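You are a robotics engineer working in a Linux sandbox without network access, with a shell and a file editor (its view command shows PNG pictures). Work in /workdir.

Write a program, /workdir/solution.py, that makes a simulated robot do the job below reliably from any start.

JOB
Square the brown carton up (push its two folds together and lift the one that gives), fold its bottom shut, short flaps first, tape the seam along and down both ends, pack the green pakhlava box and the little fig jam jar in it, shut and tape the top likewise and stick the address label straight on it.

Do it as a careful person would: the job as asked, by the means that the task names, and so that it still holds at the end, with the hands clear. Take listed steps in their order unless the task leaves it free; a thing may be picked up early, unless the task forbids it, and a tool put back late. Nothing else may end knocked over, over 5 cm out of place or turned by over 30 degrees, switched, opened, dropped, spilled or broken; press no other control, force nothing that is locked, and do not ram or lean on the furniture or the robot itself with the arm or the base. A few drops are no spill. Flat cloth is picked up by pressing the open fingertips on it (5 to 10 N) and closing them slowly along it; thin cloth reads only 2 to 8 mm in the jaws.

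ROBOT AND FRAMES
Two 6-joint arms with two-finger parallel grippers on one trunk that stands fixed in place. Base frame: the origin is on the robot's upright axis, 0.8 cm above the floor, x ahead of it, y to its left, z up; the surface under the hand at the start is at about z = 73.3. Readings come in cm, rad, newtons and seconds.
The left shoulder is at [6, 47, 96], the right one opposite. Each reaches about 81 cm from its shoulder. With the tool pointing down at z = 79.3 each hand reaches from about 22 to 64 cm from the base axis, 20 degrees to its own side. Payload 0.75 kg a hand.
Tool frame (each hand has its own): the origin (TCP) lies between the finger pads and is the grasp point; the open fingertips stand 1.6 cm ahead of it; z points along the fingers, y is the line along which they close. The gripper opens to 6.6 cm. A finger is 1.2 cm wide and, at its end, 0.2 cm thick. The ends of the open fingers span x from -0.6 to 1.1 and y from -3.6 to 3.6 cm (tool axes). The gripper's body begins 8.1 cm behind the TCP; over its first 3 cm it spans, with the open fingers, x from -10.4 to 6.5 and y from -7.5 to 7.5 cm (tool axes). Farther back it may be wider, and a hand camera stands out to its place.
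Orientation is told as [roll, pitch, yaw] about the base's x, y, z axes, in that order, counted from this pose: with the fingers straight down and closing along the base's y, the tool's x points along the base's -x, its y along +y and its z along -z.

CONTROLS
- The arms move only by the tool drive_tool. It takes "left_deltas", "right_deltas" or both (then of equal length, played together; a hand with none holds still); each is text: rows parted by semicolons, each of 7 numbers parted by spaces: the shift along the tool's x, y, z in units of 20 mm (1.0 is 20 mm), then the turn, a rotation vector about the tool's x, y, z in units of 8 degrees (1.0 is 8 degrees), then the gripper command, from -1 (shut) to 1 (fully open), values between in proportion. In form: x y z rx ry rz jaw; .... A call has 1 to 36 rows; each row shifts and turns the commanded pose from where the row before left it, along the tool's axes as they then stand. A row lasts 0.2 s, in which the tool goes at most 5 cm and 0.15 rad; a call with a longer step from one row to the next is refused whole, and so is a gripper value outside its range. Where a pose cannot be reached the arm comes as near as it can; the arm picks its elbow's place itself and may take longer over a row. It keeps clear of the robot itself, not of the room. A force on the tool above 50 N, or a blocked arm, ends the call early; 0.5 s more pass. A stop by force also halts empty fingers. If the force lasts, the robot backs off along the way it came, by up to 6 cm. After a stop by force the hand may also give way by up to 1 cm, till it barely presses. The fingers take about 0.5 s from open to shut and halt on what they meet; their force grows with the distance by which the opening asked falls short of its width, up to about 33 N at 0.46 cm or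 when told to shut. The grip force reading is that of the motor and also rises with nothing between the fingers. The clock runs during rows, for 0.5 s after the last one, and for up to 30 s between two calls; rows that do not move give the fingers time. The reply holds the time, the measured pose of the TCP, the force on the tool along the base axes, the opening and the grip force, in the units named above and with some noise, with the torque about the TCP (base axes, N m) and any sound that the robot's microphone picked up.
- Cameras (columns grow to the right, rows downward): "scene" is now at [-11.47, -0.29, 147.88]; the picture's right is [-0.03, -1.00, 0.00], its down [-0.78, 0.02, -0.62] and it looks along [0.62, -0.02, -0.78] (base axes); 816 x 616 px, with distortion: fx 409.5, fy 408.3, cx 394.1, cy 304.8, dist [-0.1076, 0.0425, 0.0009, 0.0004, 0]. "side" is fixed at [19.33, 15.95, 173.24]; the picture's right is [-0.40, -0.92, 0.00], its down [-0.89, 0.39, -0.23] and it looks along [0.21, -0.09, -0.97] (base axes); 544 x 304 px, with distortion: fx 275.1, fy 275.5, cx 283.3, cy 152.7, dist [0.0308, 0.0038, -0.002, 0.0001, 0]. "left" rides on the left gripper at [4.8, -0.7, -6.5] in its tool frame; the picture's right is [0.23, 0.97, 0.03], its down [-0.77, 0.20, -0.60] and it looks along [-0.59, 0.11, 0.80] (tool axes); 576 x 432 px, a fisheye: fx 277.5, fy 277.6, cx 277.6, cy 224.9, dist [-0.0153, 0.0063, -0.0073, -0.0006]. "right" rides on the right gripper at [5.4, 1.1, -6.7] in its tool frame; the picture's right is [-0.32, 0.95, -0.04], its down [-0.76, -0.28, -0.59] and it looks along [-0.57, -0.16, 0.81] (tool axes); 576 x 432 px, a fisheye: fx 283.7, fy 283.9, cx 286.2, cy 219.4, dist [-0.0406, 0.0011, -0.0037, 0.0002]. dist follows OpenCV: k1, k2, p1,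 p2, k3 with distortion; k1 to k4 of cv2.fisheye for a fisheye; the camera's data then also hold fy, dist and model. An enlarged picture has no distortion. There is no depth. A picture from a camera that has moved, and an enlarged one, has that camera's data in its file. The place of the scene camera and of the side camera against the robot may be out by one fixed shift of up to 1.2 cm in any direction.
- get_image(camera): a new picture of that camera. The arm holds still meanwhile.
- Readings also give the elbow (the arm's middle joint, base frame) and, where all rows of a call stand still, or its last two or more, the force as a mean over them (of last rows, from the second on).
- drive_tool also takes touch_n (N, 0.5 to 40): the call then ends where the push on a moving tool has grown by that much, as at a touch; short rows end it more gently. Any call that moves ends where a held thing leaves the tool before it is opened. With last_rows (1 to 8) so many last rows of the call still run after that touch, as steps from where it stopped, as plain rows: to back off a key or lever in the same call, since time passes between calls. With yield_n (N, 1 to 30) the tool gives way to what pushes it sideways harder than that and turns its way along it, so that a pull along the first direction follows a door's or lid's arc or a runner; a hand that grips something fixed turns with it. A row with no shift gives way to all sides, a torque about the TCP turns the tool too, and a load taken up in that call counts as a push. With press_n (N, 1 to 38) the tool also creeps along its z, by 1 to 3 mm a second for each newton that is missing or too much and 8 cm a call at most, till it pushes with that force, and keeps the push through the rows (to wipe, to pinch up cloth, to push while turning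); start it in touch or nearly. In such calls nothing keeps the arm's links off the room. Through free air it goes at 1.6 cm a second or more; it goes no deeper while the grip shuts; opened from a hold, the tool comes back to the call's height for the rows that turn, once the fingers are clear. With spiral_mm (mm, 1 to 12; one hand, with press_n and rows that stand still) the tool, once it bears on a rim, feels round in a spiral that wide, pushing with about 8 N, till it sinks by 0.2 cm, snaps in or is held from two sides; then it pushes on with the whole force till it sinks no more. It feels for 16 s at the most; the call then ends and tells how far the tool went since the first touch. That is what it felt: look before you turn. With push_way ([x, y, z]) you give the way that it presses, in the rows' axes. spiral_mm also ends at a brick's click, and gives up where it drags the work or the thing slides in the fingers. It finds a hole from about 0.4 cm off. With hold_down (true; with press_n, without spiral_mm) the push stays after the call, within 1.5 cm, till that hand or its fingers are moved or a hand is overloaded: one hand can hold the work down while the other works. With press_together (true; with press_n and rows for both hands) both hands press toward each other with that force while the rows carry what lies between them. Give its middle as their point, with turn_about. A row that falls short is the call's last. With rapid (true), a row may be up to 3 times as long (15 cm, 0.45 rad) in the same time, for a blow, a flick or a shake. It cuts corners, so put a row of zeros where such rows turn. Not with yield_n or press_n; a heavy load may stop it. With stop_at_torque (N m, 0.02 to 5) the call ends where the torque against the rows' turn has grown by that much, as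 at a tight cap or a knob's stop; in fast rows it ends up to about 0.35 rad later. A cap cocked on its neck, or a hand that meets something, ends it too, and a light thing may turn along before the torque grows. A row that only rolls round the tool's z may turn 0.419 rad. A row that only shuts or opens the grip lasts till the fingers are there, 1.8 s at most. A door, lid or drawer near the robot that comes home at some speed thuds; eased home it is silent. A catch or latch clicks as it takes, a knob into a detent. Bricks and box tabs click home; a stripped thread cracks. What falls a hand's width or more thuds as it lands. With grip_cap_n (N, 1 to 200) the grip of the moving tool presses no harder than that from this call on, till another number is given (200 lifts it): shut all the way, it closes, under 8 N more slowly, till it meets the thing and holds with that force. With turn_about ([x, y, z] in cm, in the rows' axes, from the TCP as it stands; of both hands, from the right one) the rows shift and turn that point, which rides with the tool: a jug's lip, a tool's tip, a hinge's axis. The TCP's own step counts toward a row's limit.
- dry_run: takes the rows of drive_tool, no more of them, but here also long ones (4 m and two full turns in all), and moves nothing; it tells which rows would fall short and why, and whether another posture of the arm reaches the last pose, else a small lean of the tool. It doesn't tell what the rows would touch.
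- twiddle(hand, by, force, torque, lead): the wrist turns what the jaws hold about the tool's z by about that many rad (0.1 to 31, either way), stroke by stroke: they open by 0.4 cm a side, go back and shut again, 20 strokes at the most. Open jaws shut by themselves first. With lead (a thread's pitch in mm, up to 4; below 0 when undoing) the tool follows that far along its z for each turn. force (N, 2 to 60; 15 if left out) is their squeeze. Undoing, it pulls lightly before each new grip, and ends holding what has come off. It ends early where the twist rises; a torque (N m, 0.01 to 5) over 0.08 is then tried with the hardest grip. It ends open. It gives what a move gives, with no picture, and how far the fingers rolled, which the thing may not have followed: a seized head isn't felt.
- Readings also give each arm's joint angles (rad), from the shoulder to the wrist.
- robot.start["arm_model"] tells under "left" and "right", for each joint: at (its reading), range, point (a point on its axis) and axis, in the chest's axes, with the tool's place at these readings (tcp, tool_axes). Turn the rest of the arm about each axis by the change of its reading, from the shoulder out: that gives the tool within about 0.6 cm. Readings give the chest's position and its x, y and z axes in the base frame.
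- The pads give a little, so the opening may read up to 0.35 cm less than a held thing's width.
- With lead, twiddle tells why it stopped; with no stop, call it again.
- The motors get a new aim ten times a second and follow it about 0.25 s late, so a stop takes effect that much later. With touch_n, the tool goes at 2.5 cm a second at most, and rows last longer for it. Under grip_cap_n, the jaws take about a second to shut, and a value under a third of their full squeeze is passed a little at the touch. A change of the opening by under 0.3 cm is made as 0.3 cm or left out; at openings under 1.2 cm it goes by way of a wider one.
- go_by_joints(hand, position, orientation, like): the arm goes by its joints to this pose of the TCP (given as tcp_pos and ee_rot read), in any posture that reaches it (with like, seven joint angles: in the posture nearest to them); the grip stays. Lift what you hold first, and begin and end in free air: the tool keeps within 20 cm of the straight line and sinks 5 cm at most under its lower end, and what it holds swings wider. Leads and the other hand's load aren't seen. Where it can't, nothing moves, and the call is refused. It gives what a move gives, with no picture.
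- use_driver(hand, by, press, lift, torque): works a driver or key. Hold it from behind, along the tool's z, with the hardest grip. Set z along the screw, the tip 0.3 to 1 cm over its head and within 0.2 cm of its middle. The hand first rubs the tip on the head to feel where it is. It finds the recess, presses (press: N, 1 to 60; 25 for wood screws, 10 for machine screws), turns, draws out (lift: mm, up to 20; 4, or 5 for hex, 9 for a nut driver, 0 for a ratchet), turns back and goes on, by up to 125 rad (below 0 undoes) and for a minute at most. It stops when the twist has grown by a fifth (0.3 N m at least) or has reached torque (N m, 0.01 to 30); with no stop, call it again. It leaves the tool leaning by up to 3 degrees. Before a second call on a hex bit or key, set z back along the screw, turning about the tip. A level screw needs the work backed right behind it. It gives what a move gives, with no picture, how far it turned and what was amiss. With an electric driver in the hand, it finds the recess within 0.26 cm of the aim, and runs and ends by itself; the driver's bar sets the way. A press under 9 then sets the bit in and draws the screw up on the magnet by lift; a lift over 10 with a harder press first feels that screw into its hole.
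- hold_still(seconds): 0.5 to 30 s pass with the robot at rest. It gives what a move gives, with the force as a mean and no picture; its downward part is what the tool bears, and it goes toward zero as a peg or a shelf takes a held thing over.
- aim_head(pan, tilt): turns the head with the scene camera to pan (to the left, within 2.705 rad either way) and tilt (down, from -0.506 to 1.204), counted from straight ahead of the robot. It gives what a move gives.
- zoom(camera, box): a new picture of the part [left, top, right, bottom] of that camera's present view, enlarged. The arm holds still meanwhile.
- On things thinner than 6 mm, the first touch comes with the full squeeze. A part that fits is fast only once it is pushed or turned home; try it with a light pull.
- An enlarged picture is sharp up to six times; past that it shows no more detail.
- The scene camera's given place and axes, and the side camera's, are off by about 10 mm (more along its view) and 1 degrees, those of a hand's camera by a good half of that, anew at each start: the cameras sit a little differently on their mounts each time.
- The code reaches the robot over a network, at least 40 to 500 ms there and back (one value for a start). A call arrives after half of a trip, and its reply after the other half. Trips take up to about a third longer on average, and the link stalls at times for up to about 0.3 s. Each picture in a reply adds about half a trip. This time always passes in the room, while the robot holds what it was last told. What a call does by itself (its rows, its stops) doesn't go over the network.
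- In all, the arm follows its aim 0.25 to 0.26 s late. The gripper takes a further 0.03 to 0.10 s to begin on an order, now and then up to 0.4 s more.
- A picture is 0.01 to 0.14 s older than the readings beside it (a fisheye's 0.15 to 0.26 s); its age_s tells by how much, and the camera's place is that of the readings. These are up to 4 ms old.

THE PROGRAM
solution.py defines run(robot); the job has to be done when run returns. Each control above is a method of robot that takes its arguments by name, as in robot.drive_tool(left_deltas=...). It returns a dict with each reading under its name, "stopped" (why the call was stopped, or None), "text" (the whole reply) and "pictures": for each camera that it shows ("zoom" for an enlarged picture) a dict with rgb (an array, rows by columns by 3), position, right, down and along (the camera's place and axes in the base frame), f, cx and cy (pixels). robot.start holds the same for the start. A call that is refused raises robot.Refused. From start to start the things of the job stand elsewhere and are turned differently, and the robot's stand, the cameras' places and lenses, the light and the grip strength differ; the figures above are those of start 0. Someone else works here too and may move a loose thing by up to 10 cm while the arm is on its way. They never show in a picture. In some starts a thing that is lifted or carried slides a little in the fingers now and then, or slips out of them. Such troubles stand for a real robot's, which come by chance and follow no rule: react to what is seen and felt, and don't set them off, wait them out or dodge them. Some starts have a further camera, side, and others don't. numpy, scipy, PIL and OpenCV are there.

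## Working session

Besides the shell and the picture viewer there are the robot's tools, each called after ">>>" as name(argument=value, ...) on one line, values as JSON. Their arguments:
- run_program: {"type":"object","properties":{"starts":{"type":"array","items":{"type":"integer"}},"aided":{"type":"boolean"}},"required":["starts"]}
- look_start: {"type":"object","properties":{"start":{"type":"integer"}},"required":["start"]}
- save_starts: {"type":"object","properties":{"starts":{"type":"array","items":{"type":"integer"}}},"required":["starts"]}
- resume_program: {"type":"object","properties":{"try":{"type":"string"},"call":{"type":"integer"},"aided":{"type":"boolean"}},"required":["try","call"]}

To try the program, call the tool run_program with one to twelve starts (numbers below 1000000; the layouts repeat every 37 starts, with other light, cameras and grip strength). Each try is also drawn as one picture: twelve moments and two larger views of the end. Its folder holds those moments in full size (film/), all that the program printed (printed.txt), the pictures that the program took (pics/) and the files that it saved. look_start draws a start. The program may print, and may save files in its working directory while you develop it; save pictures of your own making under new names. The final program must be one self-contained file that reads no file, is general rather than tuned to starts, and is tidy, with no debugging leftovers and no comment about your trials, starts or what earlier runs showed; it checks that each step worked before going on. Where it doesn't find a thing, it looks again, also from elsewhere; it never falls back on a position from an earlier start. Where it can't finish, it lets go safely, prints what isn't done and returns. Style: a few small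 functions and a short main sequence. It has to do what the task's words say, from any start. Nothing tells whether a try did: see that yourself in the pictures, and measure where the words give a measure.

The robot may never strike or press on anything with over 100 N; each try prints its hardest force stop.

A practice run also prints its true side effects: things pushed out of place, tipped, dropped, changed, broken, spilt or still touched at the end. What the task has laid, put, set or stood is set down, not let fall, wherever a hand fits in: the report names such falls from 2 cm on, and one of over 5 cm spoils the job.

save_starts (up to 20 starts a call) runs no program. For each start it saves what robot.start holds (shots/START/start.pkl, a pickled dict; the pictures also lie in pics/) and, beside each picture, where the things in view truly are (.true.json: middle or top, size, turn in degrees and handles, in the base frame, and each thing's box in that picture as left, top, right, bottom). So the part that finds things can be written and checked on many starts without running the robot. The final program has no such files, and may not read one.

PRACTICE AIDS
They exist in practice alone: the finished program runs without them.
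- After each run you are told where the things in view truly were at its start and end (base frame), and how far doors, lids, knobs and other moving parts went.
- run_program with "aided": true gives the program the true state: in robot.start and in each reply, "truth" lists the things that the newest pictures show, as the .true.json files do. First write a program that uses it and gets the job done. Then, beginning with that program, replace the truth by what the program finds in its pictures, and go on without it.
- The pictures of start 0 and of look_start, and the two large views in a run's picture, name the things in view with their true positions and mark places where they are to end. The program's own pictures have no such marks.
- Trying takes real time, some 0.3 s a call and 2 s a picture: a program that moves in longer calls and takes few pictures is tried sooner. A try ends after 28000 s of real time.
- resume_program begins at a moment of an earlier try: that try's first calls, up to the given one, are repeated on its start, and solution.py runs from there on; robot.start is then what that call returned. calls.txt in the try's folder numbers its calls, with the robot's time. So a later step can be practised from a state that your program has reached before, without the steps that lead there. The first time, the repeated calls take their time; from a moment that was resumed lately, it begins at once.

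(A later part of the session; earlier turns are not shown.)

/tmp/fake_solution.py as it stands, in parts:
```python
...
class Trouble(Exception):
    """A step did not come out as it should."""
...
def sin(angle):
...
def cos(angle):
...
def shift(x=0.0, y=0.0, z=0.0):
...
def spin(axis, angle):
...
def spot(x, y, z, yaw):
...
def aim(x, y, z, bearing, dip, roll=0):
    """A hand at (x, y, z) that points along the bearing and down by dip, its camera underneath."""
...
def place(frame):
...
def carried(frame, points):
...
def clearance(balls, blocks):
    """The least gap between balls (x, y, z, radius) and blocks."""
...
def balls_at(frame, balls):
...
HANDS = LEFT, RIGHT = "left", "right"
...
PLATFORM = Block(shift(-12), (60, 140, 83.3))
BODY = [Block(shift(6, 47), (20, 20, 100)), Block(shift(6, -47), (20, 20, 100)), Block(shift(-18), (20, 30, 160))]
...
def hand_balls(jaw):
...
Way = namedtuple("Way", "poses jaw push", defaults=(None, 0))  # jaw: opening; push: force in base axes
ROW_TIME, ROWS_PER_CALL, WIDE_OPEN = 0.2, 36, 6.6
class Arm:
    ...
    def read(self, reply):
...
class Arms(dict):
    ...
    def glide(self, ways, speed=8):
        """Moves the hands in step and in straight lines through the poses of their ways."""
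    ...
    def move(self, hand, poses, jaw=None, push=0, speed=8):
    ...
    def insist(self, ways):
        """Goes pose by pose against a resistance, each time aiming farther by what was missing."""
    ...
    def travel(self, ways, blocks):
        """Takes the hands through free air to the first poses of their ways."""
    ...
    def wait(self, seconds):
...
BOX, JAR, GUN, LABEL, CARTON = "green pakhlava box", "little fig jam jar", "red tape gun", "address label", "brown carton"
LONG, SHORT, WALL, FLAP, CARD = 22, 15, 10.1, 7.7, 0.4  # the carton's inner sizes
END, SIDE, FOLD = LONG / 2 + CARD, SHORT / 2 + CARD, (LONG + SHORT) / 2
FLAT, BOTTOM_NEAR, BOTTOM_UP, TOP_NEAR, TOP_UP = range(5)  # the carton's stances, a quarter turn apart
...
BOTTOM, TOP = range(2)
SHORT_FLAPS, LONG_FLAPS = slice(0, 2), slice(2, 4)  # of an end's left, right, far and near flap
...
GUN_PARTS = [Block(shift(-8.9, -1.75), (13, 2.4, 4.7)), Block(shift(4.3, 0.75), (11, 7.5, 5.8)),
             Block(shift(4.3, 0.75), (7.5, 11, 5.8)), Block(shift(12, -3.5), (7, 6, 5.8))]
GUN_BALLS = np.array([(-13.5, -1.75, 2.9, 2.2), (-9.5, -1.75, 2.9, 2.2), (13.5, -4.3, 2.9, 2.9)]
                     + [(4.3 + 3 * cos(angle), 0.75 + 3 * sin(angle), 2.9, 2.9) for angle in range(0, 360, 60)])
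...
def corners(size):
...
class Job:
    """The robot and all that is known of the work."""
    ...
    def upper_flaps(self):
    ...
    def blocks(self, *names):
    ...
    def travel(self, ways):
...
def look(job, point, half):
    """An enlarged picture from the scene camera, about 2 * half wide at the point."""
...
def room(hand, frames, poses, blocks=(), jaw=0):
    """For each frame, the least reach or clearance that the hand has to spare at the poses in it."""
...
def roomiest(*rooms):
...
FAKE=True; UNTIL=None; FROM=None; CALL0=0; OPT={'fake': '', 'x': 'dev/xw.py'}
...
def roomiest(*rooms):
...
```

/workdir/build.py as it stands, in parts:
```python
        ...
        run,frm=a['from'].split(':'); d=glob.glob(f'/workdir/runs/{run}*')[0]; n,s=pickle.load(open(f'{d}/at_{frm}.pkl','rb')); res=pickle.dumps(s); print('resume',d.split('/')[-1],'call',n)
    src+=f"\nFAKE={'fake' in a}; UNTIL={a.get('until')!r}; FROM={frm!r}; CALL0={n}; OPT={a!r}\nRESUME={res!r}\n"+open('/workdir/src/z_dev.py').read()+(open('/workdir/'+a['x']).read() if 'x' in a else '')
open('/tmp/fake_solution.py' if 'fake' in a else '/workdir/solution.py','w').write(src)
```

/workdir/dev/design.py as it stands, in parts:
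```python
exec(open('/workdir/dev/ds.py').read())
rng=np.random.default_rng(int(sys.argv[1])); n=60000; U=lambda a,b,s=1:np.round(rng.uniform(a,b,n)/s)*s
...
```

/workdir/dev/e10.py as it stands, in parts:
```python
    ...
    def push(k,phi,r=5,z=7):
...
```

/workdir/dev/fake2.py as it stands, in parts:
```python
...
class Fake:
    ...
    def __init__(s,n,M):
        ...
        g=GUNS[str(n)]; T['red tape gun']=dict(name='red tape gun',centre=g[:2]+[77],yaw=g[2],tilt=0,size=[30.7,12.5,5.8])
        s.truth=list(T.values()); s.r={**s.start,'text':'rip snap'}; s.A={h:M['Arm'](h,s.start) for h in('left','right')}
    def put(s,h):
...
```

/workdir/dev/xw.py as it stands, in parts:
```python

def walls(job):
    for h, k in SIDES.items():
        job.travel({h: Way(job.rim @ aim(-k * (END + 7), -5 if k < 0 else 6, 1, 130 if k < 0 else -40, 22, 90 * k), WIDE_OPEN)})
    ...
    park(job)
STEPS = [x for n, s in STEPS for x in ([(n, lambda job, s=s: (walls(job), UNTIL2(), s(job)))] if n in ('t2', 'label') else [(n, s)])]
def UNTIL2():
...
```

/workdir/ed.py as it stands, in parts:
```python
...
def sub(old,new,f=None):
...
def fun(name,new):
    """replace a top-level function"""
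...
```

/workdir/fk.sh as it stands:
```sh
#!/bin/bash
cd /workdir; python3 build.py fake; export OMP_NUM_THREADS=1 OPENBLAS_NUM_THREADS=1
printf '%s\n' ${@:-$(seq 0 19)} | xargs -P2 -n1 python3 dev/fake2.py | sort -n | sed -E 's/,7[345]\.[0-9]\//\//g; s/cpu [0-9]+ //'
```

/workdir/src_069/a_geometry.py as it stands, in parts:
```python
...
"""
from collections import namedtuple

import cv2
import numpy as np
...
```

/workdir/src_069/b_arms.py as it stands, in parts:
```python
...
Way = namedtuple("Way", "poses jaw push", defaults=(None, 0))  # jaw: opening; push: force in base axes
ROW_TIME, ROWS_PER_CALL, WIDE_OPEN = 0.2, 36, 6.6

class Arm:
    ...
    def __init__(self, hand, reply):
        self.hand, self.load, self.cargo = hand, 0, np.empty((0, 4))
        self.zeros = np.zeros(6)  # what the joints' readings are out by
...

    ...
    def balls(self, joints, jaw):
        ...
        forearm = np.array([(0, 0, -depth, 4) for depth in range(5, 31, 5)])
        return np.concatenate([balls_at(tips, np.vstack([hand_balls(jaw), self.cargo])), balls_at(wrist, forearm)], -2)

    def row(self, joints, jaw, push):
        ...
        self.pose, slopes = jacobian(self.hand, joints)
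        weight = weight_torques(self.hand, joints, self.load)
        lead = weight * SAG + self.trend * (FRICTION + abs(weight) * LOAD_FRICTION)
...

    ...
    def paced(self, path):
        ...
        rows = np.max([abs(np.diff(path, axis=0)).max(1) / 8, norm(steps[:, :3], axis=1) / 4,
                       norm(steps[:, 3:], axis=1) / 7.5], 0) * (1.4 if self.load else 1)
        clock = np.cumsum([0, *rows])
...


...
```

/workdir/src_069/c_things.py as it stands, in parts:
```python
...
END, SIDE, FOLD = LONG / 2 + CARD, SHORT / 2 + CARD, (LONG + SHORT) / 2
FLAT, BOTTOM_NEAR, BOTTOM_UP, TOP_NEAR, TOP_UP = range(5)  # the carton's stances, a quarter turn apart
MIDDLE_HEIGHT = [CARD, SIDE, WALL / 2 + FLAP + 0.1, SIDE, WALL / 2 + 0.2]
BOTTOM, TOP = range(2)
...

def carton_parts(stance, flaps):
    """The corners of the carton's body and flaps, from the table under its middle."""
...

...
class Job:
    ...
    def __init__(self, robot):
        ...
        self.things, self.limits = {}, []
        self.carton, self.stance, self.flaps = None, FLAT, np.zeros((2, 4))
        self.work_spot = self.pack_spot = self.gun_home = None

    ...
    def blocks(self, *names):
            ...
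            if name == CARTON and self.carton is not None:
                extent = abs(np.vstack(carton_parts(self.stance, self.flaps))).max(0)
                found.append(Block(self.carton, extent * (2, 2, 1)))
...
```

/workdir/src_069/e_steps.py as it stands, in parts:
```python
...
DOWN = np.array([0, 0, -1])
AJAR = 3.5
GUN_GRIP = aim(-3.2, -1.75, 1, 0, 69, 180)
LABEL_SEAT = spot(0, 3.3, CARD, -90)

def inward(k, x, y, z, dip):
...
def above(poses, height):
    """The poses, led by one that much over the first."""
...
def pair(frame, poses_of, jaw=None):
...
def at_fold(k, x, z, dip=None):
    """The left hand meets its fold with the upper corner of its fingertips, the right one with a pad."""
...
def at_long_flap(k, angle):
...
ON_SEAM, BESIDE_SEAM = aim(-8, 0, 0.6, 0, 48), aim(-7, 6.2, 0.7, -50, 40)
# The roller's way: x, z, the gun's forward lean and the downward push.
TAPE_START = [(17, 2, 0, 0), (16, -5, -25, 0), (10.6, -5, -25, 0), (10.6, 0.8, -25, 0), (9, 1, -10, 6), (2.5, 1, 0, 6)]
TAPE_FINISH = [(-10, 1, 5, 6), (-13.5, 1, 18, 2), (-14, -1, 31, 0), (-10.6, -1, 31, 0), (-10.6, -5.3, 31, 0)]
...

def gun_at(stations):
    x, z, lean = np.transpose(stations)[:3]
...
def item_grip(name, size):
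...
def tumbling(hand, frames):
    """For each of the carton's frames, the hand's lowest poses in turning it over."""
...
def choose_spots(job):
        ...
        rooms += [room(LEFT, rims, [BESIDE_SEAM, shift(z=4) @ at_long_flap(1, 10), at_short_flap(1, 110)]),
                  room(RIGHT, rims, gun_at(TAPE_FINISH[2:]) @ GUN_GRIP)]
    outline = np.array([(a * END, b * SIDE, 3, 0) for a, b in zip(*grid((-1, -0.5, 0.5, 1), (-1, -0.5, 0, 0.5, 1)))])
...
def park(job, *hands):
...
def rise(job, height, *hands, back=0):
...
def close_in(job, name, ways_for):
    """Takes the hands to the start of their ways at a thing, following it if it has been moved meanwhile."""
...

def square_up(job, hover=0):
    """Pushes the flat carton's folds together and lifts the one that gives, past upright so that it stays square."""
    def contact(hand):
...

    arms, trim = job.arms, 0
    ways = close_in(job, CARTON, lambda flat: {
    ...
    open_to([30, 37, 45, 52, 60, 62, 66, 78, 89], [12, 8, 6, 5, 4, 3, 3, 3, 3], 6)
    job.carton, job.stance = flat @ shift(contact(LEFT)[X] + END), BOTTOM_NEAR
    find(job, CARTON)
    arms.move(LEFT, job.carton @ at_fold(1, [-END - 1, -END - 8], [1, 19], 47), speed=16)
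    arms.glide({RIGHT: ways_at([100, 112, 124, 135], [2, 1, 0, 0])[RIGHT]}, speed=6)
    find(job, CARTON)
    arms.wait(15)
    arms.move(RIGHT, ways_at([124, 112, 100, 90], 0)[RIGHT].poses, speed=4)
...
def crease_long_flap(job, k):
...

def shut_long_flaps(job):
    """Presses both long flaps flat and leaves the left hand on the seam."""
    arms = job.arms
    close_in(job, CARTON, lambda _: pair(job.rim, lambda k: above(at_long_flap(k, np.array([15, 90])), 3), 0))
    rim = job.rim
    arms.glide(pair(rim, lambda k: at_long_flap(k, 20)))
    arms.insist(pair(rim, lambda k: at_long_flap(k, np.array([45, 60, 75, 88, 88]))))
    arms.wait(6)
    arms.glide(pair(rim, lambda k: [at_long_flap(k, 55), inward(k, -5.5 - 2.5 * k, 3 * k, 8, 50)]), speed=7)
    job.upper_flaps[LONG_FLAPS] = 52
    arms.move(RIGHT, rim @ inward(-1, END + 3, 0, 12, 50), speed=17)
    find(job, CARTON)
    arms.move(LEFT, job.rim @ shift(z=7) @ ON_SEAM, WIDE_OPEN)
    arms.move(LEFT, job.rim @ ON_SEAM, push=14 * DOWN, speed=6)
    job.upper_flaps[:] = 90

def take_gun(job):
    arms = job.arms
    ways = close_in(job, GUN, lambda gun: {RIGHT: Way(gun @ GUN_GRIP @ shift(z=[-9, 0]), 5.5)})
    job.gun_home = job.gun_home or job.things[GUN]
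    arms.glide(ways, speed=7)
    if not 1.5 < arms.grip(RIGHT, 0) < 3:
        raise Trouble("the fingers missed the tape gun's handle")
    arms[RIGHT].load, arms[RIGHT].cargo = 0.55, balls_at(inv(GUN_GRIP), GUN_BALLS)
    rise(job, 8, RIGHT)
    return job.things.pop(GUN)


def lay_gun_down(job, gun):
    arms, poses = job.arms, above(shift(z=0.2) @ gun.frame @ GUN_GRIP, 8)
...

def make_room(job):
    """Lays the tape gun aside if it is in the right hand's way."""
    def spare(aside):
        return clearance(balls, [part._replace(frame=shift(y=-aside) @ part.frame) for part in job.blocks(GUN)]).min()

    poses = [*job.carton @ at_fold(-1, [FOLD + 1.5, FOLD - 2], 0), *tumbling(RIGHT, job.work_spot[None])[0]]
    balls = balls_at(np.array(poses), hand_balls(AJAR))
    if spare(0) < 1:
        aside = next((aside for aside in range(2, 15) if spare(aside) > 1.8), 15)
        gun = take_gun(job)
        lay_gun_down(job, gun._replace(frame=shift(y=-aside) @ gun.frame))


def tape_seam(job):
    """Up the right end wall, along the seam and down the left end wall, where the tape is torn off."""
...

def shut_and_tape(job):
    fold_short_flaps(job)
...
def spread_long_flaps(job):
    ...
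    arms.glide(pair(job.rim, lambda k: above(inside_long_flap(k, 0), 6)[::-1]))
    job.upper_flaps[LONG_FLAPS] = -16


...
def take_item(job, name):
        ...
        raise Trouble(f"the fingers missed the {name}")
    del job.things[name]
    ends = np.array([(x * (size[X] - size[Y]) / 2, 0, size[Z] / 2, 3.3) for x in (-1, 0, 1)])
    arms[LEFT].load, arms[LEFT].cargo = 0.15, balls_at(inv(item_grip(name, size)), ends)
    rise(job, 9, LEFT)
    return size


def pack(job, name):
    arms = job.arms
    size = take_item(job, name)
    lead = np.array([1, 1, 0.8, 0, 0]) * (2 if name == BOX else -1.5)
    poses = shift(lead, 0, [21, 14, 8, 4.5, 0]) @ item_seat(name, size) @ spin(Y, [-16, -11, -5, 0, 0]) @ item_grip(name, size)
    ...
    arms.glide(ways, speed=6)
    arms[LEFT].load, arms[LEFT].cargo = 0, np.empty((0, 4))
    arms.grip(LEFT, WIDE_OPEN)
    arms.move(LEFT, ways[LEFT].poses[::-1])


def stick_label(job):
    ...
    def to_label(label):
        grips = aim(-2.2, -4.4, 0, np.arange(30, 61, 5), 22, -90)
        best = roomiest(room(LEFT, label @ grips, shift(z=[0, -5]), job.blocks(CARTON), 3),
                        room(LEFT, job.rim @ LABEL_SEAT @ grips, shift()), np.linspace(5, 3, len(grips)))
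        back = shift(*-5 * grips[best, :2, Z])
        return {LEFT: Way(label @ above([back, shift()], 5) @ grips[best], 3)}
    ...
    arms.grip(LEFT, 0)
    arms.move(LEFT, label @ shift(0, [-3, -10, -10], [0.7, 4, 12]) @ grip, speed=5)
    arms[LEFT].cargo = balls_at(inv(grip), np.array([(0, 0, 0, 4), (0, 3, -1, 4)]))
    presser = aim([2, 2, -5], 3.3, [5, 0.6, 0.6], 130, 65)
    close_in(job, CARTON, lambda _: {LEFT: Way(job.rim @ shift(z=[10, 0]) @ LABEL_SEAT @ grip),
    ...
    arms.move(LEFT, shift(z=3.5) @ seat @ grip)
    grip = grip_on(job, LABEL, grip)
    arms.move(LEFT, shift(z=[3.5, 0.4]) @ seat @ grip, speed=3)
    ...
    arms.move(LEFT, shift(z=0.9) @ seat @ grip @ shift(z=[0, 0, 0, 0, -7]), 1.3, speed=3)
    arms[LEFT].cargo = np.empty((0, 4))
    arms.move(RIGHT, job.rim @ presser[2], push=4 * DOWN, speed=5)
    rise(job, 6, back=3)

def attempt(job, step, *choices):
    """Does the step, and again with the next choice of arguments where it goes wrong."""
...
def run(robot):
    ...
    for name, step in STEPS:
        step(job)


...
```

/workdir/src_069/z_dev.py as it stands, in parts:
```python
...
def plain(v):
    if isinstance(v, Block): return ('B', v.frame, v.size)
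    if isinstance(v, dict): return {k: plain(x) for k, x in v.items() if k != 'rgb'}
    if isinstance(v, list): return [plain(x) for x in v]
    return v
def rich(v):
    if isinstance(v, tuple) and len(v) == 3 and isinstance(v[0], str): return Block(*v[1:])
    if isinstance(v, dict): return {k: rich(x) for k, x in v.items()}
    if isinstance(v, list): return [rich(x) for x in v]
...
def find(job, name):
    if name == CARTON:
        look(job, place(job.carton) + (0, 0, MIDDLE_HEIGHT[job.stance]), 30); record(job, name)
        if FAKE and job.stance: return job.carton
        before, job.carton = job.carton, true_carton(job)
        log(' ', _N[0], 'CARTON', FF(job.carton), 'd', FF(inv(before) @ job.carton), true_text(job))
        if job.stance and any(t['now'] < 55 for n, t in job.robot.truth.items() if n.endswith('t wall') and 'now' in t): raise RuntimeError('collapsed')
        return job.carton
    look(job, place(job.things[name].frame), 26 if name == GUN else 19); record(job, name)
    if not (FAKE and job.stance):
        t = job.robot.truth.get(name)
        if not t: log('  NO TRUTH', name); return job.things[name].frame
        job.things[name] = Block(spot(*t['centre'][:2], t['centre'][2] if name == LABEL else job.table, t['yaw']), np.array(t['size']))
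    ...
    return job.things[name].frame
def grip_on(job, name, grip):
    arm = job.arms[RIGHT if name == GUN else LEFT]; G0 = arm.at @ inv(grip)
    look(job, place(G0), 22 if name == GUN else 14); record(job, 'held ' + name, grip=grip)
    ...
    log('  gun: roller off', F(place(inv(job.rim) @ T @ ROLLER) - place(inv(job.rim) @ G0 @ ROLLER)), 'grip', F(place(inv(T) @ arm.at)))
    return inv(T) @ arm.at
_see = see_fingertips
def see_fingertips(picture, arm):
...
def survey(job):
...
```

View /workdir/m.png

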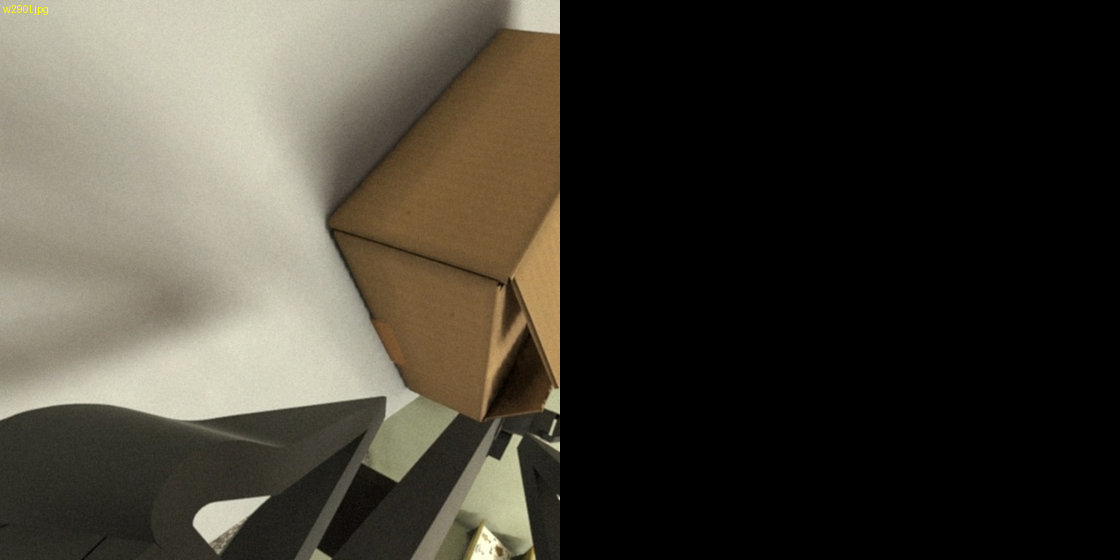

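```bash
cd /workdir && cut -c1-330 runs/071*/log.txt | tail -6; ls -la --time-style=full-iso runs/069_start9/film.png runs/070_start9/film.png runs/071_start9/film.png | cut -c30-; grep -h -v '^   [a-z]* *[lr]\|^  \.' runs/034_start3/log.txt | tail -22 | cut -c1-170; sed -n 1,60p dev/e17.py | cut -c1-220 | tail -22
```

```text
STEP label 287 t=598
  . 288 travel:354 l e=0.1,-0.2,-0.1 r0 F=5,-6,-7 w6.6
  . 291 travel:354 r e=0.0,0.0,0.0 r0 F=0,2,2 w5.6 right hand out of reach, approached as far as the arm can: row 5 (row 5: the arm can't take that pose from this posture; short by 1.3 cm and 0.105 rad)
FAILED label Trouble('the move was cut short: out of reach') [('<lambda>', 1142), ('walls', 1135), ('travel', 446), ('travel', 354), ('play', 302), ('call', 1033), ('call', 295)]
  END bb=90 bf=90 bl=89 br=89 tb=52 tf=52 tl=87 tr=87 wl=89 wr=89 [('green pakhla', [36.3, -8.7, 75.7], -57.0, 0), ('little fig j', [42.5, -18.6, 76.5], -27.0, 0), ('address labe', [49.7, 30.7, 80.8], -91.0, 0)]
562 1970-01-01 00:00:00.000000000 +0000 runs/069_start9/film.png
288 1970-01-01 00:00:00.000000000 +0000 runs/070_start9/film.png
458 1970-01-01 00:00:00.000000000 +0000 runs/071_start9/film.png
6  r p 49.6,-53.6,101.4 e 0.2,-0.1,-0.1 F 3,-1,-9 w 2.19
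7  r p 52.6,-31.4,106.8 e 0.1,0.0,-0.1 F 10,6,-3 w 2.19
8  r p 44.8,-14.7,111.0 e 0.0,0.2,-0.2 F 6,7,-4 w 2.19
  9 TRUTH gun 31.2,-12.3,86.8 -47.0 90 bb=90 bf=88 bl=90 br=90 tb=0 tf=2 wb=92 wl=87 wr=87
   gun: grip -4.9,-2.4,-0.5 turn -43,-1,172 roller 49.2,-19.0,92.8 tilt 93
10  r p 48.9,-19.5,106.3 e 0.1,0.1,-0.3 F 0,0,-1 w 2.19
  11 TRUTH near 31.2,-12.3,86.8 -47.0 90 bb=90 bf=89 bl=90 br=90 tb=0 tf=2 wb=92 wl=87 wr=87
   gun: grip -4.6,-1.8,-0.4 turn -43,2,171 roller 47.1,-18.3,87.4 tilt 90
12  r p 46.3,-16.9,106.4 e 0.8,-1.0,-0.1 F 11,4,-4 w 2.19
  13 TRUTH wall 31.2,-12.3,86.8 -47.0 90 bb=90 bf=89 bl=90 br=90 tb=0 tf=2 wb=92 wl=87 wr=87
   gun: grip -4.7,-2.0,-0.5 turn -43,-2,172 roller 45.5,-16.6,87.3 tilt 90
14  r p 42.0,-11.8,110.9 e 1.2,-0.9,0.5 F -1,-9,-3 w 2.19
   TEXT ['heard: rip, rip']
  15 TRUTH corner 31.2,-12.3,86.8 -47.0 90 bb=90 bf=89 bl=90 br=90 tb=0 tf=2 wb=92 wl=87 wr=87
   gun: grip -4.9,-2.5,-0.5 turn -44,-2,172 roller 44.8,-16.4,92.4 tilt 89
17  r p 34.4,-3.1,110.4 e 0.5,0.0,1.0 F -1,-9,-1 w 2.2
   TEXT ['heard: rip, rip']
  18 TRUTH mid 31.2,-12.3,86.8 -47.0 90 bb=90 bf=90 bl=90 br=90 tb=0 tf=2 wb=92 wl=87 wr=87
   gun: grip -5.0,-2.5,-0.5 turn -44,-3,174 roller 39.8,-9.9,93.2 tilt 90
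20  r p 34.0,-2.9,114.7 e 0.0,0.2,0.0 F 1,2,-9 w 2.19
  21 TRUTH up 31.2,-12.3,86.8 -47.0 90 bb=90 bf=90 bl=90 br=90 tb=0 tf=2 wb=92 wl=87 wr=87
   gun: grip -5.1,-2.6,-0.5 turn -43,-2,172 roller 38.6,-8.4,96.7 tilt 91
def run(robot):
    global GP,GR
    b,see=setup(robot); P,u,f=uframe(b)
    GP=V(-4,-1.75,-.6); GR=frame(X*sn(25)-Z*cs(25),-Y)
    p,R=gat(V(0,0,0),V(51.7,-49.8,77.1),rot(Z,35))
    b.jump('right',p+22*Z,R); b.move(right=[(p-8*R[:,2],R,5)]); b.move(right=(p,R,5),v=6); b.move(right=(None,None,0),rest=4); b.load['right']=.55; b.move(right=(p+25*Z,),v=8)
    b.move(right=b.jpath('right',*gat(RO,P(17,0,2),use(-u)),flip=0),v=24,w=40); see('gun'); GP,GR=(truegun(b) or (GP,GR))[:2]
    def look(tag,pic=True):
        see(tag); g=truegun(b)
        if g: P,u,f=uframe(b); up=g[3]@V(cs(150),sn(150),0); log('   roller stz',F(np.array([u,f,Z])@(g[2]-P(0,0,0))),'lean %.0f'%np.degrees(np.arctan2(-up@u,up[2])))
        if pic: b.pic('left')
    g=lambda s,z,lean,n=0*Z:forced(b,'right',gat(RO,P(s,0,z),use(-u,lean)),n)
    b.move(right=[g(17,2,0),g(16,-4.5,-25)],v=8); look('near',False)
    b.move(right=[g(14,-4.5,-25),g(11,-4.5,-25)],v=4); look('wall',False)
    b.move(right=[g(11,0,-25),g(11,.8,-25),g(9,1,-10,-6*Z)],v=4); look('corner')
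    b.move(right=[g(2,1,0,-6*Z)],v=4); look('mid')
    b.move(right=[g(2,5,0)],v=4); look('up'); b.pic('side')
```

```bash
cd /workdir && cat > /tmp/e.py <<'EOF'
from ed import *
import re
# ---- things
sub('''FLAT, BOTTOM_NEAR, BOTTOM_UP, TOP_NEAR, TOP_UP = range(5)  # the carton's stances, a quarter turn apart
MIDDLE_HEIGHT = [CARD, SIDE, WALL / 2 + FLAP + 0.1, SIDE, WALL / 2 + 0.2]''','''BOTTOM_NEAR, BOTTOM_UP, TOP_NEAR, TOP_UP = range(1, 5)  # the carton's stances, a quarter turn apart
MIDDLE_HEIGHT = {BOTTOM_NEAR: SIDE, BOTTOM_UP: WALL / 2 + FLAP + 0.1, TOP_NEAR: SIDE, TOP_UP: WALL / 2 + 0.2}''')
fun('carton_parts','''
def carton_parts(stance, angle, flaps):
    """The corners of the carton's body and of each flap, from the table under its middle; angle is that between its walls."""
    lean, depth = SHORT / 2 * cos(angle), SHORT / 2 * sin(angle)
    middle = shift(z=depth + CARD if stance % 2 else MIDDLE_HEIGHT[stance]) @ spin(X, -90 * stance)
    walls = middle @ spot([-LONG / 2, LONG / 2, -lean, lean], [0, 0, depth, -depth], 0, [270 - angle, 90 - angle, 90, -90])
    sheets = np.array([corners((CARD, width, 1)) + (CARD / 2, 0, 0) for width in (SHORT, SHORT, LONG, LONG)])
    parts = [np.vstack(carried(walls, (sheets - (0, 0, 0.5)) * (1, 1, WALL)))]
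    for end, angles in ((-1, flaps[BOTTOM, [0, 1, 3, 2]]), (1, flaps[TOP])):
        hinges = walls @ shift(z=end * (WALL / 2 - np.array([CARD, CARD, 0, 0]))) @ spin(Y, -end * angles)
        parts += list(carried(hinges, sheets * (1, 0.96, end * FLAP)))
    return parts
''')
sub('''self.carton, self.stance, self.flaps = None, FLAT, np.zeros((2, 4))
        self.work_spot = self.pack_spot = self.gun_home = None''','''self.carton, self.stance, self.angle, self.flaps = None, BOTTOM_NEAR, 2, np.zeros((2, 4))
        self.work_spot = self.pack_spot = self.gun_home = None
        self.failures = 0  # of the present step''')
sub('carton_parts(self.stance, self.flaps)','carton_parts(self.stance, self.angle, self.flaps)')
# ---- arms
sub('''ROW_TIME, ROWS''','''Load = namedtuple("Load", "name thing grip mass balls")  # grip: the hand's pose in the thing's frame
NO_LOAD = Load(None, None, np.eye(4), 0, np.empty((0, 4)))
ROW_TIME, ROWS''')
sub('self.hand, self.load, self.cargo = hand, 0, np.empty((0, 4))','self.hand, self.load = hand, NO_LOAD')
sub('''        return np.concatenate([balls_at(tips, np.vstack([hand_balls(jaw), self.cargo])), balls_at(wrist, forearm)], -2)''',
'''        return np.concatenate([balls_at(tips, hand_balls(jaw)), balls_at(wrist, forearm),
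                               balls_at(tips @ inv(self.load.grip), self.load.balls)], -2)''')
sub('joints, self.load)','joints, self.load.mass)')
sub('1.4 if self.load else 1','1.4 if self.load.name else 1')
# ---- steps
s=open('src/e_steps.py').read()
a,b=s.index("# The roller's way"),s.index('def gun_at')
s=s[:a]+'''# The roller's way: x, z, the gun's forward lean and the downward push. It is aimed into the walls, for the wrist gives.
TAPE_UP = [(17, 2, -10, 0), (15, -5.5, -35, 0), (9.7, -5.5, -35, 0), (9.7, -0.8, -35, 0)]
TAPE_ON = [(9.7, 0.8, -30, 0), (8, 1, -12, 6), (1, 1, 0, 6)]
TAPE_ALONG = [(-12, 1, 12, 6), (-14.5, 1, 28, 3), (-14.5, -1, 42, 0), (-11.3, -1, 42, 0)]
TAPE_DOWN = [(-11.3, -5.5, 42, 0)]
TAPE_CUT = [(-11.3, -5.5, 14, 0), (-11.1, -5.5, 6, 0), (-11, -5.5, -2, 0), (-22, -2, -10, 0), (-26, 0, -24, 0)]


'''+s[b:]
open('src/e_steps.py','w').write(s)
sub('GUN_GRIP = aim(-3.2,','GUN_GRIP = aim(-2.9,')
sub('gun_at(TAPE_FINISH[2:])','gun_at(TAPE_ALONG[2:] + TAPE_DOWN)')
sub('''def square_up(job, hover=0):''','''def square_up(job):''')
sub('arms, trim = job.arms, 0','arms, trim, hover = job.arms, 0, (0, 0.15, -0.15)[job.failures]')
sub('''    job.carton, job.stance = flat @ shift(contact(LEFT)[X] + END), BOTTOM_NEAR
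    find(job, CARTON)
''','''    job.carton, job.angle = flat @ shift(contact(LEFT)[X] + END), 90
''')
sub('''    find(job, CARTON)
    arms.wait(15)''','''    arms.wait(15)''')
fun('shut_long_flaps','''
def shut_long_flaps(job):
    """Presses both long flaps flat at once."""
    arms = job.arms
    close_in(job, CARTON, lambda _: pair(job.rim, lambda k: above(at_long_flap(k, np.array([15, 90])), 3), 0))
    rim = job.rim
    arms.glide(pair(rim, lambda k: at_long_flap(k, 20)))
    arms.insist(pair(rim, lambda k: at_long_flap(k, np.array([45, 60, 75, 88, 88]))))
    arms.wait(6)
    arms.glide(pair(rim, lambda k: [at_long_flap(k, 55), inward(k, -5.5 - 2.5 * k, 3 * k, 8, 50)]), speed=7)
    job.upper_flaps[LONG_FLAPS] = 52
    arms.move(RIGHT, rim @ inward(-1, END + 3, 0, 12, 50), speed=17)
    find(job, CARTON)
''')
fun('take_gun','''
def take_gun(job):
    arms = job.arms
    if not arms[RIGHT].load.name:
        ways = close_in(job, GUN, lambda gun: {RIGHT: Way(gun @ GUN_GRIP @ shift(z=[-9, 0]), 5.5)})
        job.gun_home = job.gun_home or job.things[GUN]
        arms.glide(ways, speed=7)
        if not 1.5 < arms.grip(RIGHT, 0) < 3:
            raise Trouble("the fingers missed the tape gun's handle")
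        arms[RIGHT].load = Load(GUN, job.things.pop(GUN), GUN_GRIP, 0.55, GUN_BALLS)
        rise(job, 8, RIGHT)
''')
fun('lay_gun_down','''
def set_down(job, hand, frame):
    """Puts what the hand holds back on the table."""
    arms, load = job.arms, job.arms[hand].load
    poses = above(shift(z=0.2) @ frame @ (GUN_GRIP if load.name == GUN else load.grip), 10)
    job.travel({hand: Way(poses)})
    arms.move(hand, poses)
    arms[hand].load, job.things[load.name] = NO_LOAD, load.thing._replace(frame=frame)
    arms.grip(hand, min(arms[hand].opening + 2.8, WIDE_OPEN))
    rise(job, 0, hand, back=10)
''')
fun('make_room','''
def make_room(job):
    """Lays the tape gun aside if it is in the right hand's way."""
    def spare(aside):
        return clearance(balls, [part._replace(frame=shift(y=-aside) @ gun @ part.frame) for part in GUN_PARTS]).min()

    gun = job.things.get(GUN, job.gun_home).frame
    poses = [*job.carton @ at_fold(-1, [FOLD + 1.5, FOLD - 2], 0), *tumbling(RIGHT, job.work_spot[None])[0]]
    balls = balls_at(np.array(poses), hand_balls(AJAR))
    if spare(0) < 1:
        take_gun(job)
        set_down(job, RIGHT, shift(y=-next((aside for aside in range(2, 15) if spare(aside) > 1.8), 15)) @ gun)
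''')
fun('tape_seam','''
def lay_tape(job):
    """Up the right end wall, along the seam and down the left end wall, where the blade cuts it. Tells whether it all ran out."""
    def roll(stations, harder=0):
        arms.heard = ""
        arms.move(RIGHT, rim @ shift(harder * job.failures) @ gun_at(stations) @ grip, push=np.array(stations)[:, 3:] * DOWN, speed=4.5)
        return "rip" in arms.heard and "snap" not in arms.heard

    arms = job.arms
    close_in(job, CARTON, lambda _: {RIGHT: Way(job.rim @ gun_at(TAPE_UP + TAPE_ON + TAPE_ALONG) @ GUN_GRIP),
                                     LEFT: Way(job.rim @ above(ON_SEAM, 7), WIDE_OPEN)})
    rim, grip = job.rim, check_grip(job, RIGHT)
    arms.move(LEFT, rim @ above(ON_SEAM, 6), push=np.outer([0, 18], DOWN), speed=6)
    ran = [roll(TAPE_UP, -0.6), roll(TAPE_ON)]
    arms.move(LEFT, rim @ [shift(-3, 0, 5) @ ON_SEAM, shift(z=4) @ BESIDE_SEAM, BESIDE_SEAM], [5, 0, 0], np.outer([0, 0, 16], DOWN))
    ran += [roll(TAPE_ALONG), roll(TAPE_DOWN, 0.4)]
    for station in TAPE_CUT:
        if "snap" not in arms.heard:
            roll([station])
    arms.move(RIGHT, rim @ gun_at([(-18, -3, 0), (-19, 6, -15), (0, 8, -10)]) @ grip, speed=12)
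    rise(job, 4, LEFT, back=5)
    job.upper_flaps[:] = 90
    return all(ran)


def tape_seam(job):
    take_gun(job)
    if not lay_tape(job):
        raise Trouble("the tape did not run out all the way")
    set_down(job, RIGHT, (job.gun_home if job.stance == TOP_UP else job.arms[RIGHT].load.thing).frame)
    find(job, CARTON)
''')
fun('shut_and_tape','')
sub('''    del job.things[name]
    ends = np.array([(x * (size[X] - size[Y]) / 2, 0, size[Z] / 2, 3.3) for x in (-1, 0, 1)])
    arms[LEFT].load, arms[LEFT].cargo = 0.15, balls_at(inv(item_grip(name, size)), ends)
    rise(job, 9, LEFT)
    return size
''','''    balls = np.array([(x * (size[X] - size[Y]) / 2, 0, size[Z] / 2, 3.3) for x in (-1, 0, 1)])
    arms[LEFT].load = Load(name, job.things.pop(name), item_grip(name, size), 0.15, balls)
    rise(job, 9, LEFT)
''')
sub('''    size = take_item(job, name)
''','''    if not arms[LEFT].load.name:
        take_item(job, name)
    size = arms[LEFT].load.thing.size
''')
sub('''    arms[LEFT].load, arms[LEFT].cargo = 0, np.empty((0, 4))
    arms.grip(LEFT, WIDE_OPEN)
    arms.move(LEFT, ways[LEFT].poses[::-1])
''','''    arms[LEFT].load = NO_LOAD
    arms.grip(LEFT, WIDE_OPEN)
    arms.move(LEFT, ways[LEFT].poses[::-1])
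    park(job, LEFT)
    find(job, CARTON)
''')
sub('''    arms[LEFT].cargo = balls_at(inv(grip), np.array([(0, 0, 0, 4), (0, 3, -1, 4)]))
''','''    arms[LEFT].load = Load(LABEL, job.things[LABEL], grip, 0, np.array([(0, 0, 0, 4), (0, 3, -1, 4)]))
''')
sub('grip = grip_on(job, LABEL, grip)','grip = check_grip(job, LEFT)')
sub('''    arms[LEFT].cargo = np.empty((0, 4))
''','''    arms[LEFT].load = NO_LOAD
''')
sub('LABEL_SEAT = spot(0, 3.3, CARD, -90)','LABEL_SEAT = spot(0, 2.8, CARD, -90)')
sub('aim([2, 2, -5], 3.3,','aim([2, 2, -5], 2.8,')
sub('''    job.upper_flaps[LONG_FLAPS] = -16
''','''    job.upper_flaps[LONG_FLAPS] = -17
    park(job)
''')
s=open('src/e_steps.py').read()
s=s[:s.index('def attempt')]+'''def back_off(job):
    """After a mishap: takes note of what has slipped out, and frees the hands from the work."""
    for hand, arm in job.arms.items():
        if arm.load.mass and arm.opening < 1:
            job.things[arm.load.name], arm.load = arm.load.thing, NO_LOAD
        if not arm.load.name:
            job.arms.grip(hand, min(arm.opening + 2, WIDE_OPEN))
    for hand in HANDS:
        with suppress(Trouble):
            rise(job, 5, hand, back=5)


def attempt(job, step, *arguments):
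    """Does the step, and again where it goes wrong."""
    for job.failures in range(3):
        try:
            return step(job, *arguments)
        except (Trouble, job.robot.Refused) as trouble:
            reason = trouble
            log("RETRY", trouble)
            back_off(job)
    raise Trouble(reason)


def run(robot):
    job = Job(robot)


STEPS = [("survey", lambda job: survey(job)), ("spots", choose_spots), ("room", make_room), ("square", square_up), ("t1", tumble),
         ("bshort", fold_short_flaps), ("bfar", lambda job: crease_long_flap(job, 1)), ("bnear", lambda job: crease_long_flap(job, -1)),
         ("blong", shut_long_flaps), ("btape", tape_seam), ("t2", tumble), ("t3", tumble), ("slide", lambda job: slide_to(job, job.pack_spot)),
         ("spread", spread_long_flaps), ("box", lambda job: pack(job, BOX)), ("jar", lambda job: pack(job, JAR)),
         ("back", lambda job: slide_to(job, job.work_spot)),
         ("tshort", fold_short_flaps), ("tfar", lambda job: crease_long_flap(job, 1)), ("tnear", lambda job: crease_long_flap(job, -1)),
         ("tlong", shut_long_flaps), ("ttape", tape_seam), ("label", stick_label), ("end", park)]
'''
open('src/e_steps.py','w').write(s)
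sub('from collections import namedtuple\n','from collections import namedtuple\nfrom contextlib import suppress\n')
# ---- dev
sub('''def grip_on(job, name, grip):
    arm = job.arms[RIGHT if name == GUN else LEFT]; G0''','''def check_grip(job, hand):
    arm = job.arms[hand]; name, grip = arm.load.name, arm.load.grip; G0''')
sub('''    return inv(T) @ arm.at
''','''    arm.load = arm.load._replace(grip=inv(T) @ arm.at)
    return inv(T) @ arm.at
''')
sub('''    if isinstance(v, Block): return ('B', v.frame, v.size)
''','''    if isinstance(v, Block): return ('B', v.frame, v.size)
    if isinstance(v, Load): return ('L', [plain(x) for x in v])
''')
for f in ('src/z_dev.py','dev/ds.py'):
    sub('''def rich(v):
''','''def rich(v):
    if isinstance(v, tuple) and len(v) == 2 and isinstance(v[0], str): return Load(*rich(v[1]))
''',f)
sub('if FAKE and job.stance: return job.carton','if FAKE and job.angle > 9: return job.carton')
sub("if job.stance and any(","if job.angle > 9 and any(")
sub('if not (FAKE and job.stance):','if not (FAKE and job.gun_home and name == GUN):')
sub("look(job, place(job.carton) + (0, 0, MIDDLE_HEIGHT[job.stance]), 30); record(job, name)","look(job, place(job.carton) + (0, 0, job.blocks(CARTON)[0].size[Z] / 2), 32); record(job, name)")
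sub('            step(job)\n            if name','            attempt(job, step)\n            if name')
sub("""        if not t: log('  NO TRUTH', name); return""","""        if not t: look(job, place(job.things[name].frame), 6); t = job.robot.truth.get(name)
        if not t: log('  NO TRUTH', name); return""")
EOF
PYTHONPATH=. python3 /tmp/e.py && sed -i "s/if n in ('t2', 'label')/if n in ('t2', 'label')/" dev/xw.py && sed -i "s/'text':'rip snap'/'text':'rip'/" dev/fake2.py && ./fk.sh | cut -c1-230
```

```text
0 work 40.0,-12.0/-56 pack 33.3,-2.1/-56 | DONE 321 t=671 room.r.q5=0 back.l.body=0.3 ttape.r.body=-3.1 ttape.r.q5=0
1 work 40.0,-18.0/-59 pack 32.8,-6.0/-59 | DONE 314 t=637 t1.l.littl=0.2 t1.r.q4=0 ttape.r.body=-2.1
2 work 40.0,-10.0/-53 pack 34.0,-2.0/-53 | DONE 321 t=673 room.r.q5=0 btape.r.q5=0 ttape.r.q5=0 ttape.r.body=-1.7
3 work 40.0,-14.0/-56 pack 33.3,-4.1/-56 | DONE 318 t=658 ttape.r.body=-2.2
4 work 41.5,-14.0/-56 pack 33.7,-2.4/-56 | DONE 311 t=658 box.l.littl=-0.1 jar.l.addre=-0.1 ttape.r.body=-2
5 work 40.0,-12.0/-53 pack 34.0,-4.0/-53 | DONE 315 t=650 t1.r.q4=0 jar.l.q3=0 ttape.r.body=-2
6 work 43.0,-14.0/-59 pack 35.8,-2.0/-59 | DONE 311 t=651 
7 work 40.0,-14.0/-56 pack 33.3,-4.1/-56 | DONE 315 t=656 back.l.body=0.2 ttape.r.body=-3.1
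8 work 40.0,-10.0/-53 pack 35.2,-3.6/-53 | DONE 317 t=655 ttape.r.body=-1.7
9 work 40.0,-12.0/-56 pack 34.4,-3.7/-56 | DONE 314 t=640 ttape.r.body=-3.1
10 work 40.0,-12.0/-56 pack 34.4,-3.7/-56 | DONE 319 t=663 btape.r.q3=0 box.l.littl=-0.3 ttape.r.body=-1.7
11 work 40.0,-14.0/-56 pack 33.3,-4.1/-56 | DONE 314 t=634 square.l.q1=0 box.l.littl=-0.2 back.l.body=0.2 ttape.r.body=-3.1 label.l.q3=0
12 work 40.0,-12.0/-56 pack 34.4,-3.7/-56 | DONE 315 t=637 room.r.q5=0 btape.r.q5=0 jar.l.q3=0 ttape.r.q5=0 ttape.r.body=-1.9
13 work 43.0,-14.0/-56 pack 35.2,-2.4/-56 | DONE 305 t=617 t1.l.littl=-0.5 t1.r.q4=0 bfar.l.q5=0 btape.r.q5=0 t2.r.q4=0 ttape.r.q5=0 ttape.r.body=-0.5 label.l.q3=0
14 work 40.0,-14.0/-56 pack 33.3,-4.1/-56 | DONE 305 t=629 ttape.r.body=-1.5
15 work 41.5,-12.0/-56 pack 34.8,-2.1/-56 | DONE 318 t=658 jar.l.q3=0 ttape.r.body=-2
16 work 37.0,-12.0/-53 pack 32.2,-5.6/-53 | DONE 317 t=653 square.l.q1=0 ttape.r.body=-1.4
17 work 40.0,-12.0/-56 pack 34.4,-3.7/-56 | DONE 314 t=637 ttape.r.body=-2.5 label.l.body=0.1
18 work 40.0,-14.0/-56 pack 33.3,-4.1/-56 | DONE 321 t=674 ttape.r.body=-2.6
19 work 38.5,-10.0/-53 pack 33.7,-3.6/-53 | DONE 315 t=640 room.r.q5=0 btape.r.q5=0 jar.l.q3=0 back.l.body=0.1 tshort.l.q3=0 ttape.r.q5=0 ttape.r.body=-3.2
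```

```bash
cd /workdir && cat > /tmp/e.py <<'EOF'
from ed import *
sub('''TAPE_ALONG = [(-12, 1, 12, 6), (-14.5, 1, 28, 3), (-14.5, -1, 42, 0), (-11.3, -1, 42, 0)]
TAPE_DOWN = [(-11.3, -5.5, 42, 0)]
TAPE_CUT = [(-11.3, -5.5, 14, 0), (-11.1, -5.5, 6, 0), (-11, -5.5, -2, 0), (-22, -2, -10, 0), (-26, 0, -24, 0)]''',
'''TAPE_ALONG = [(-12, 1, 12, 6), (-14.5, 1, 28, 3), (-14.5, -1, 38, 0), (-11.3, -1, 39, 0)]
TAPE_DOWN = [(-11.3, -5, 35, 0)]
TAPE_CUT = [(-11.3, -5, 14, 0), (-11.1, -5, 6, 0), (-11, -5, -2, 0), (-22, -2, -10, 0), (-26, 0, -24, 0)]''')
sub('gun_at(TAPE_ALONG[2:] + TAPE_DOWN) @ GUN_GRIP)','gun_at(TAPE_ALONG[2:] + TAPE_DOWN) @ GUN_GRIP, [PLATFORM])')
EOF
PYTHONPATH=. python3 /tmp/e.py && ./fk.sh | cut -c1-230 | sed -E 's/ [a-z0-9]+\.[lr]\.q[345]=0//g; s/\| DONE [0-9]+ t=[0-9]+//'; sed -i 's/^def walls(job):/def walls(job):\n    try: _walls(job)\n    except Trouble as e: log("WALLS", e)\n    park(job)\ndef _walls(job):/; s/for h, k in SIDES.items():/for h, k in [(RIGHT, -1)]:/' dev/xw.py; python3 - <<'EOF'
s=open('/workdir/dev/xw.py').read().replace("    park(job)\nSTEPS","STEPS"); open('/workdir/dev/xw.py','w').write(s)
EOF
python3 build.py fake x=dev/xw.py && python3 dev/fake2.py 9; python3 build.py x=dev/xw.py
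```

```text
0 work 43.0,-12.0/-59 pack 35.8,0.0/-59 
1 work 40.0,-18.0/-59 pack 32.8,-6.0/-59  t1.l.littl=0.2 ttape.r.body=0.3
2 work 40.0,-10.0/-53 pack 34.0,-2.0/-53 
3 work 40.0,-12.0/-56 pack 34.4,-3.7/-56  
4 work 43.0,-14.0/-59 pack 35.8,-2.0/-59  box.l.littl=-0.1 jar.l.addre=-0.1
5 work 40.0,-12.0/-56 pack 34.4,-3.7/-56 
6 work 43.0,-14.0/-59 pack 35.8,-2.0/-59  
7 work 43.0,-12.0/-59 pack 36.8,-1.7/-59  
8 work 40.0,-10.0/-53 pack 35.2,-3.6/-53  
9 work 41.5,-12.0/-59 pack 35.3,-1.7/-59  label.l.body=-0.4
10 work 40.0,-12.0/-56 pack 34.4,-3.7/-56  box.l.littl=-0.3
11 work 43.0,-14.0/-59 pack 35.8,-2.0/-59  square.l.q1=0 box.l.littl=-0.2
12 work 40.0,-12.0/-56 pack 34.4,-3.7/-56 
13 work 43.0,-12.0/-56 pack 36.3,-2.1/-56  t1.l.littl=-0.5 bshort.r.q2=0
14 work 40.0,-14.0/-59 pack 33.8,-3.7/-59 | CLIPPED ROW 
15 work 43.0,-12.0/-59 pack 36.8,-1.7/-59 
16 work 37.0,-12.0/-53 pack 32.2,-5.6/-53  square.l.q1=0
17 work 41.5,-12.0/-59 pack 35.3,-1.7/-59  label.l.body=-0.9
18 work 41.5,-12.0/-59 pack 35.3,-1.7/-59  
19 work 43.0,-14.0/-59 pack 35.8,-2.0/-59  label.l.body=-2.6 label.l.q2=0
9 cpu 11 work 41.5,-12.0,73.3/-59 pack 35.3,-1.7,73.3/-59 | DONE 319 t=657 label.l.body=-0.4
```

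```bash
cd /workdir && cat > /tmp/e.py <<'EOF'
from ed import *
sub('''        best = roomiest(room(LEFT, label @ grips, shift(z=[0, -5]), job.blocks(CARTON), 3),''','''        best = roomiest(room(LEFT, label @ grips, shift(z=[0, -4]), [PLATFORM, *BODY, *job.blocks(CARTON)], 3),
                        room(LEFT, label @ drawn[1] @ grips, shift(), BODY),''')
sub('back = shift(*-5 * grips','back = shift(*-4 * grips')
sub('''    arms = job.arms
    ways = close_in(job, LABEL, to_label)''','''    arms, drawn = job.arms, shift(0, [-2.5, -5, -3], [0.8, 5, 14])
    ways = close_in(job, LABEL, to_label)''')
sub('label @ shift(0, [-3, -10, -10], [0.7, 4, 12]) @ grip','label @ drawn @ grip')
EOF
PYTHONPATH=. python3 /tmp/e.py && ./fk.sh 9 17 19 11 | cut -c1-230 | sed -E 's/ [a-z0-9]+\.[lr]\.q[345]=0//g; s/\| DONE [0-9]+ t=[0-9]+//'; python3 build.py x=dev/xw.py
```

```text
9 work 41.5,-12.0/-59 pack 35.3,-1.7/-59  
11 work 43.0,-14.0/-59 pack 35.8,-2.0/-59  square.l.q1=0 box.l.littl=-0.2
17 work 41.5,-12.0/-59 pack 35.3,-1.7/-59  
19 work 43.0,-14.0/-59 pack 35.8,-2.0/-59 
```

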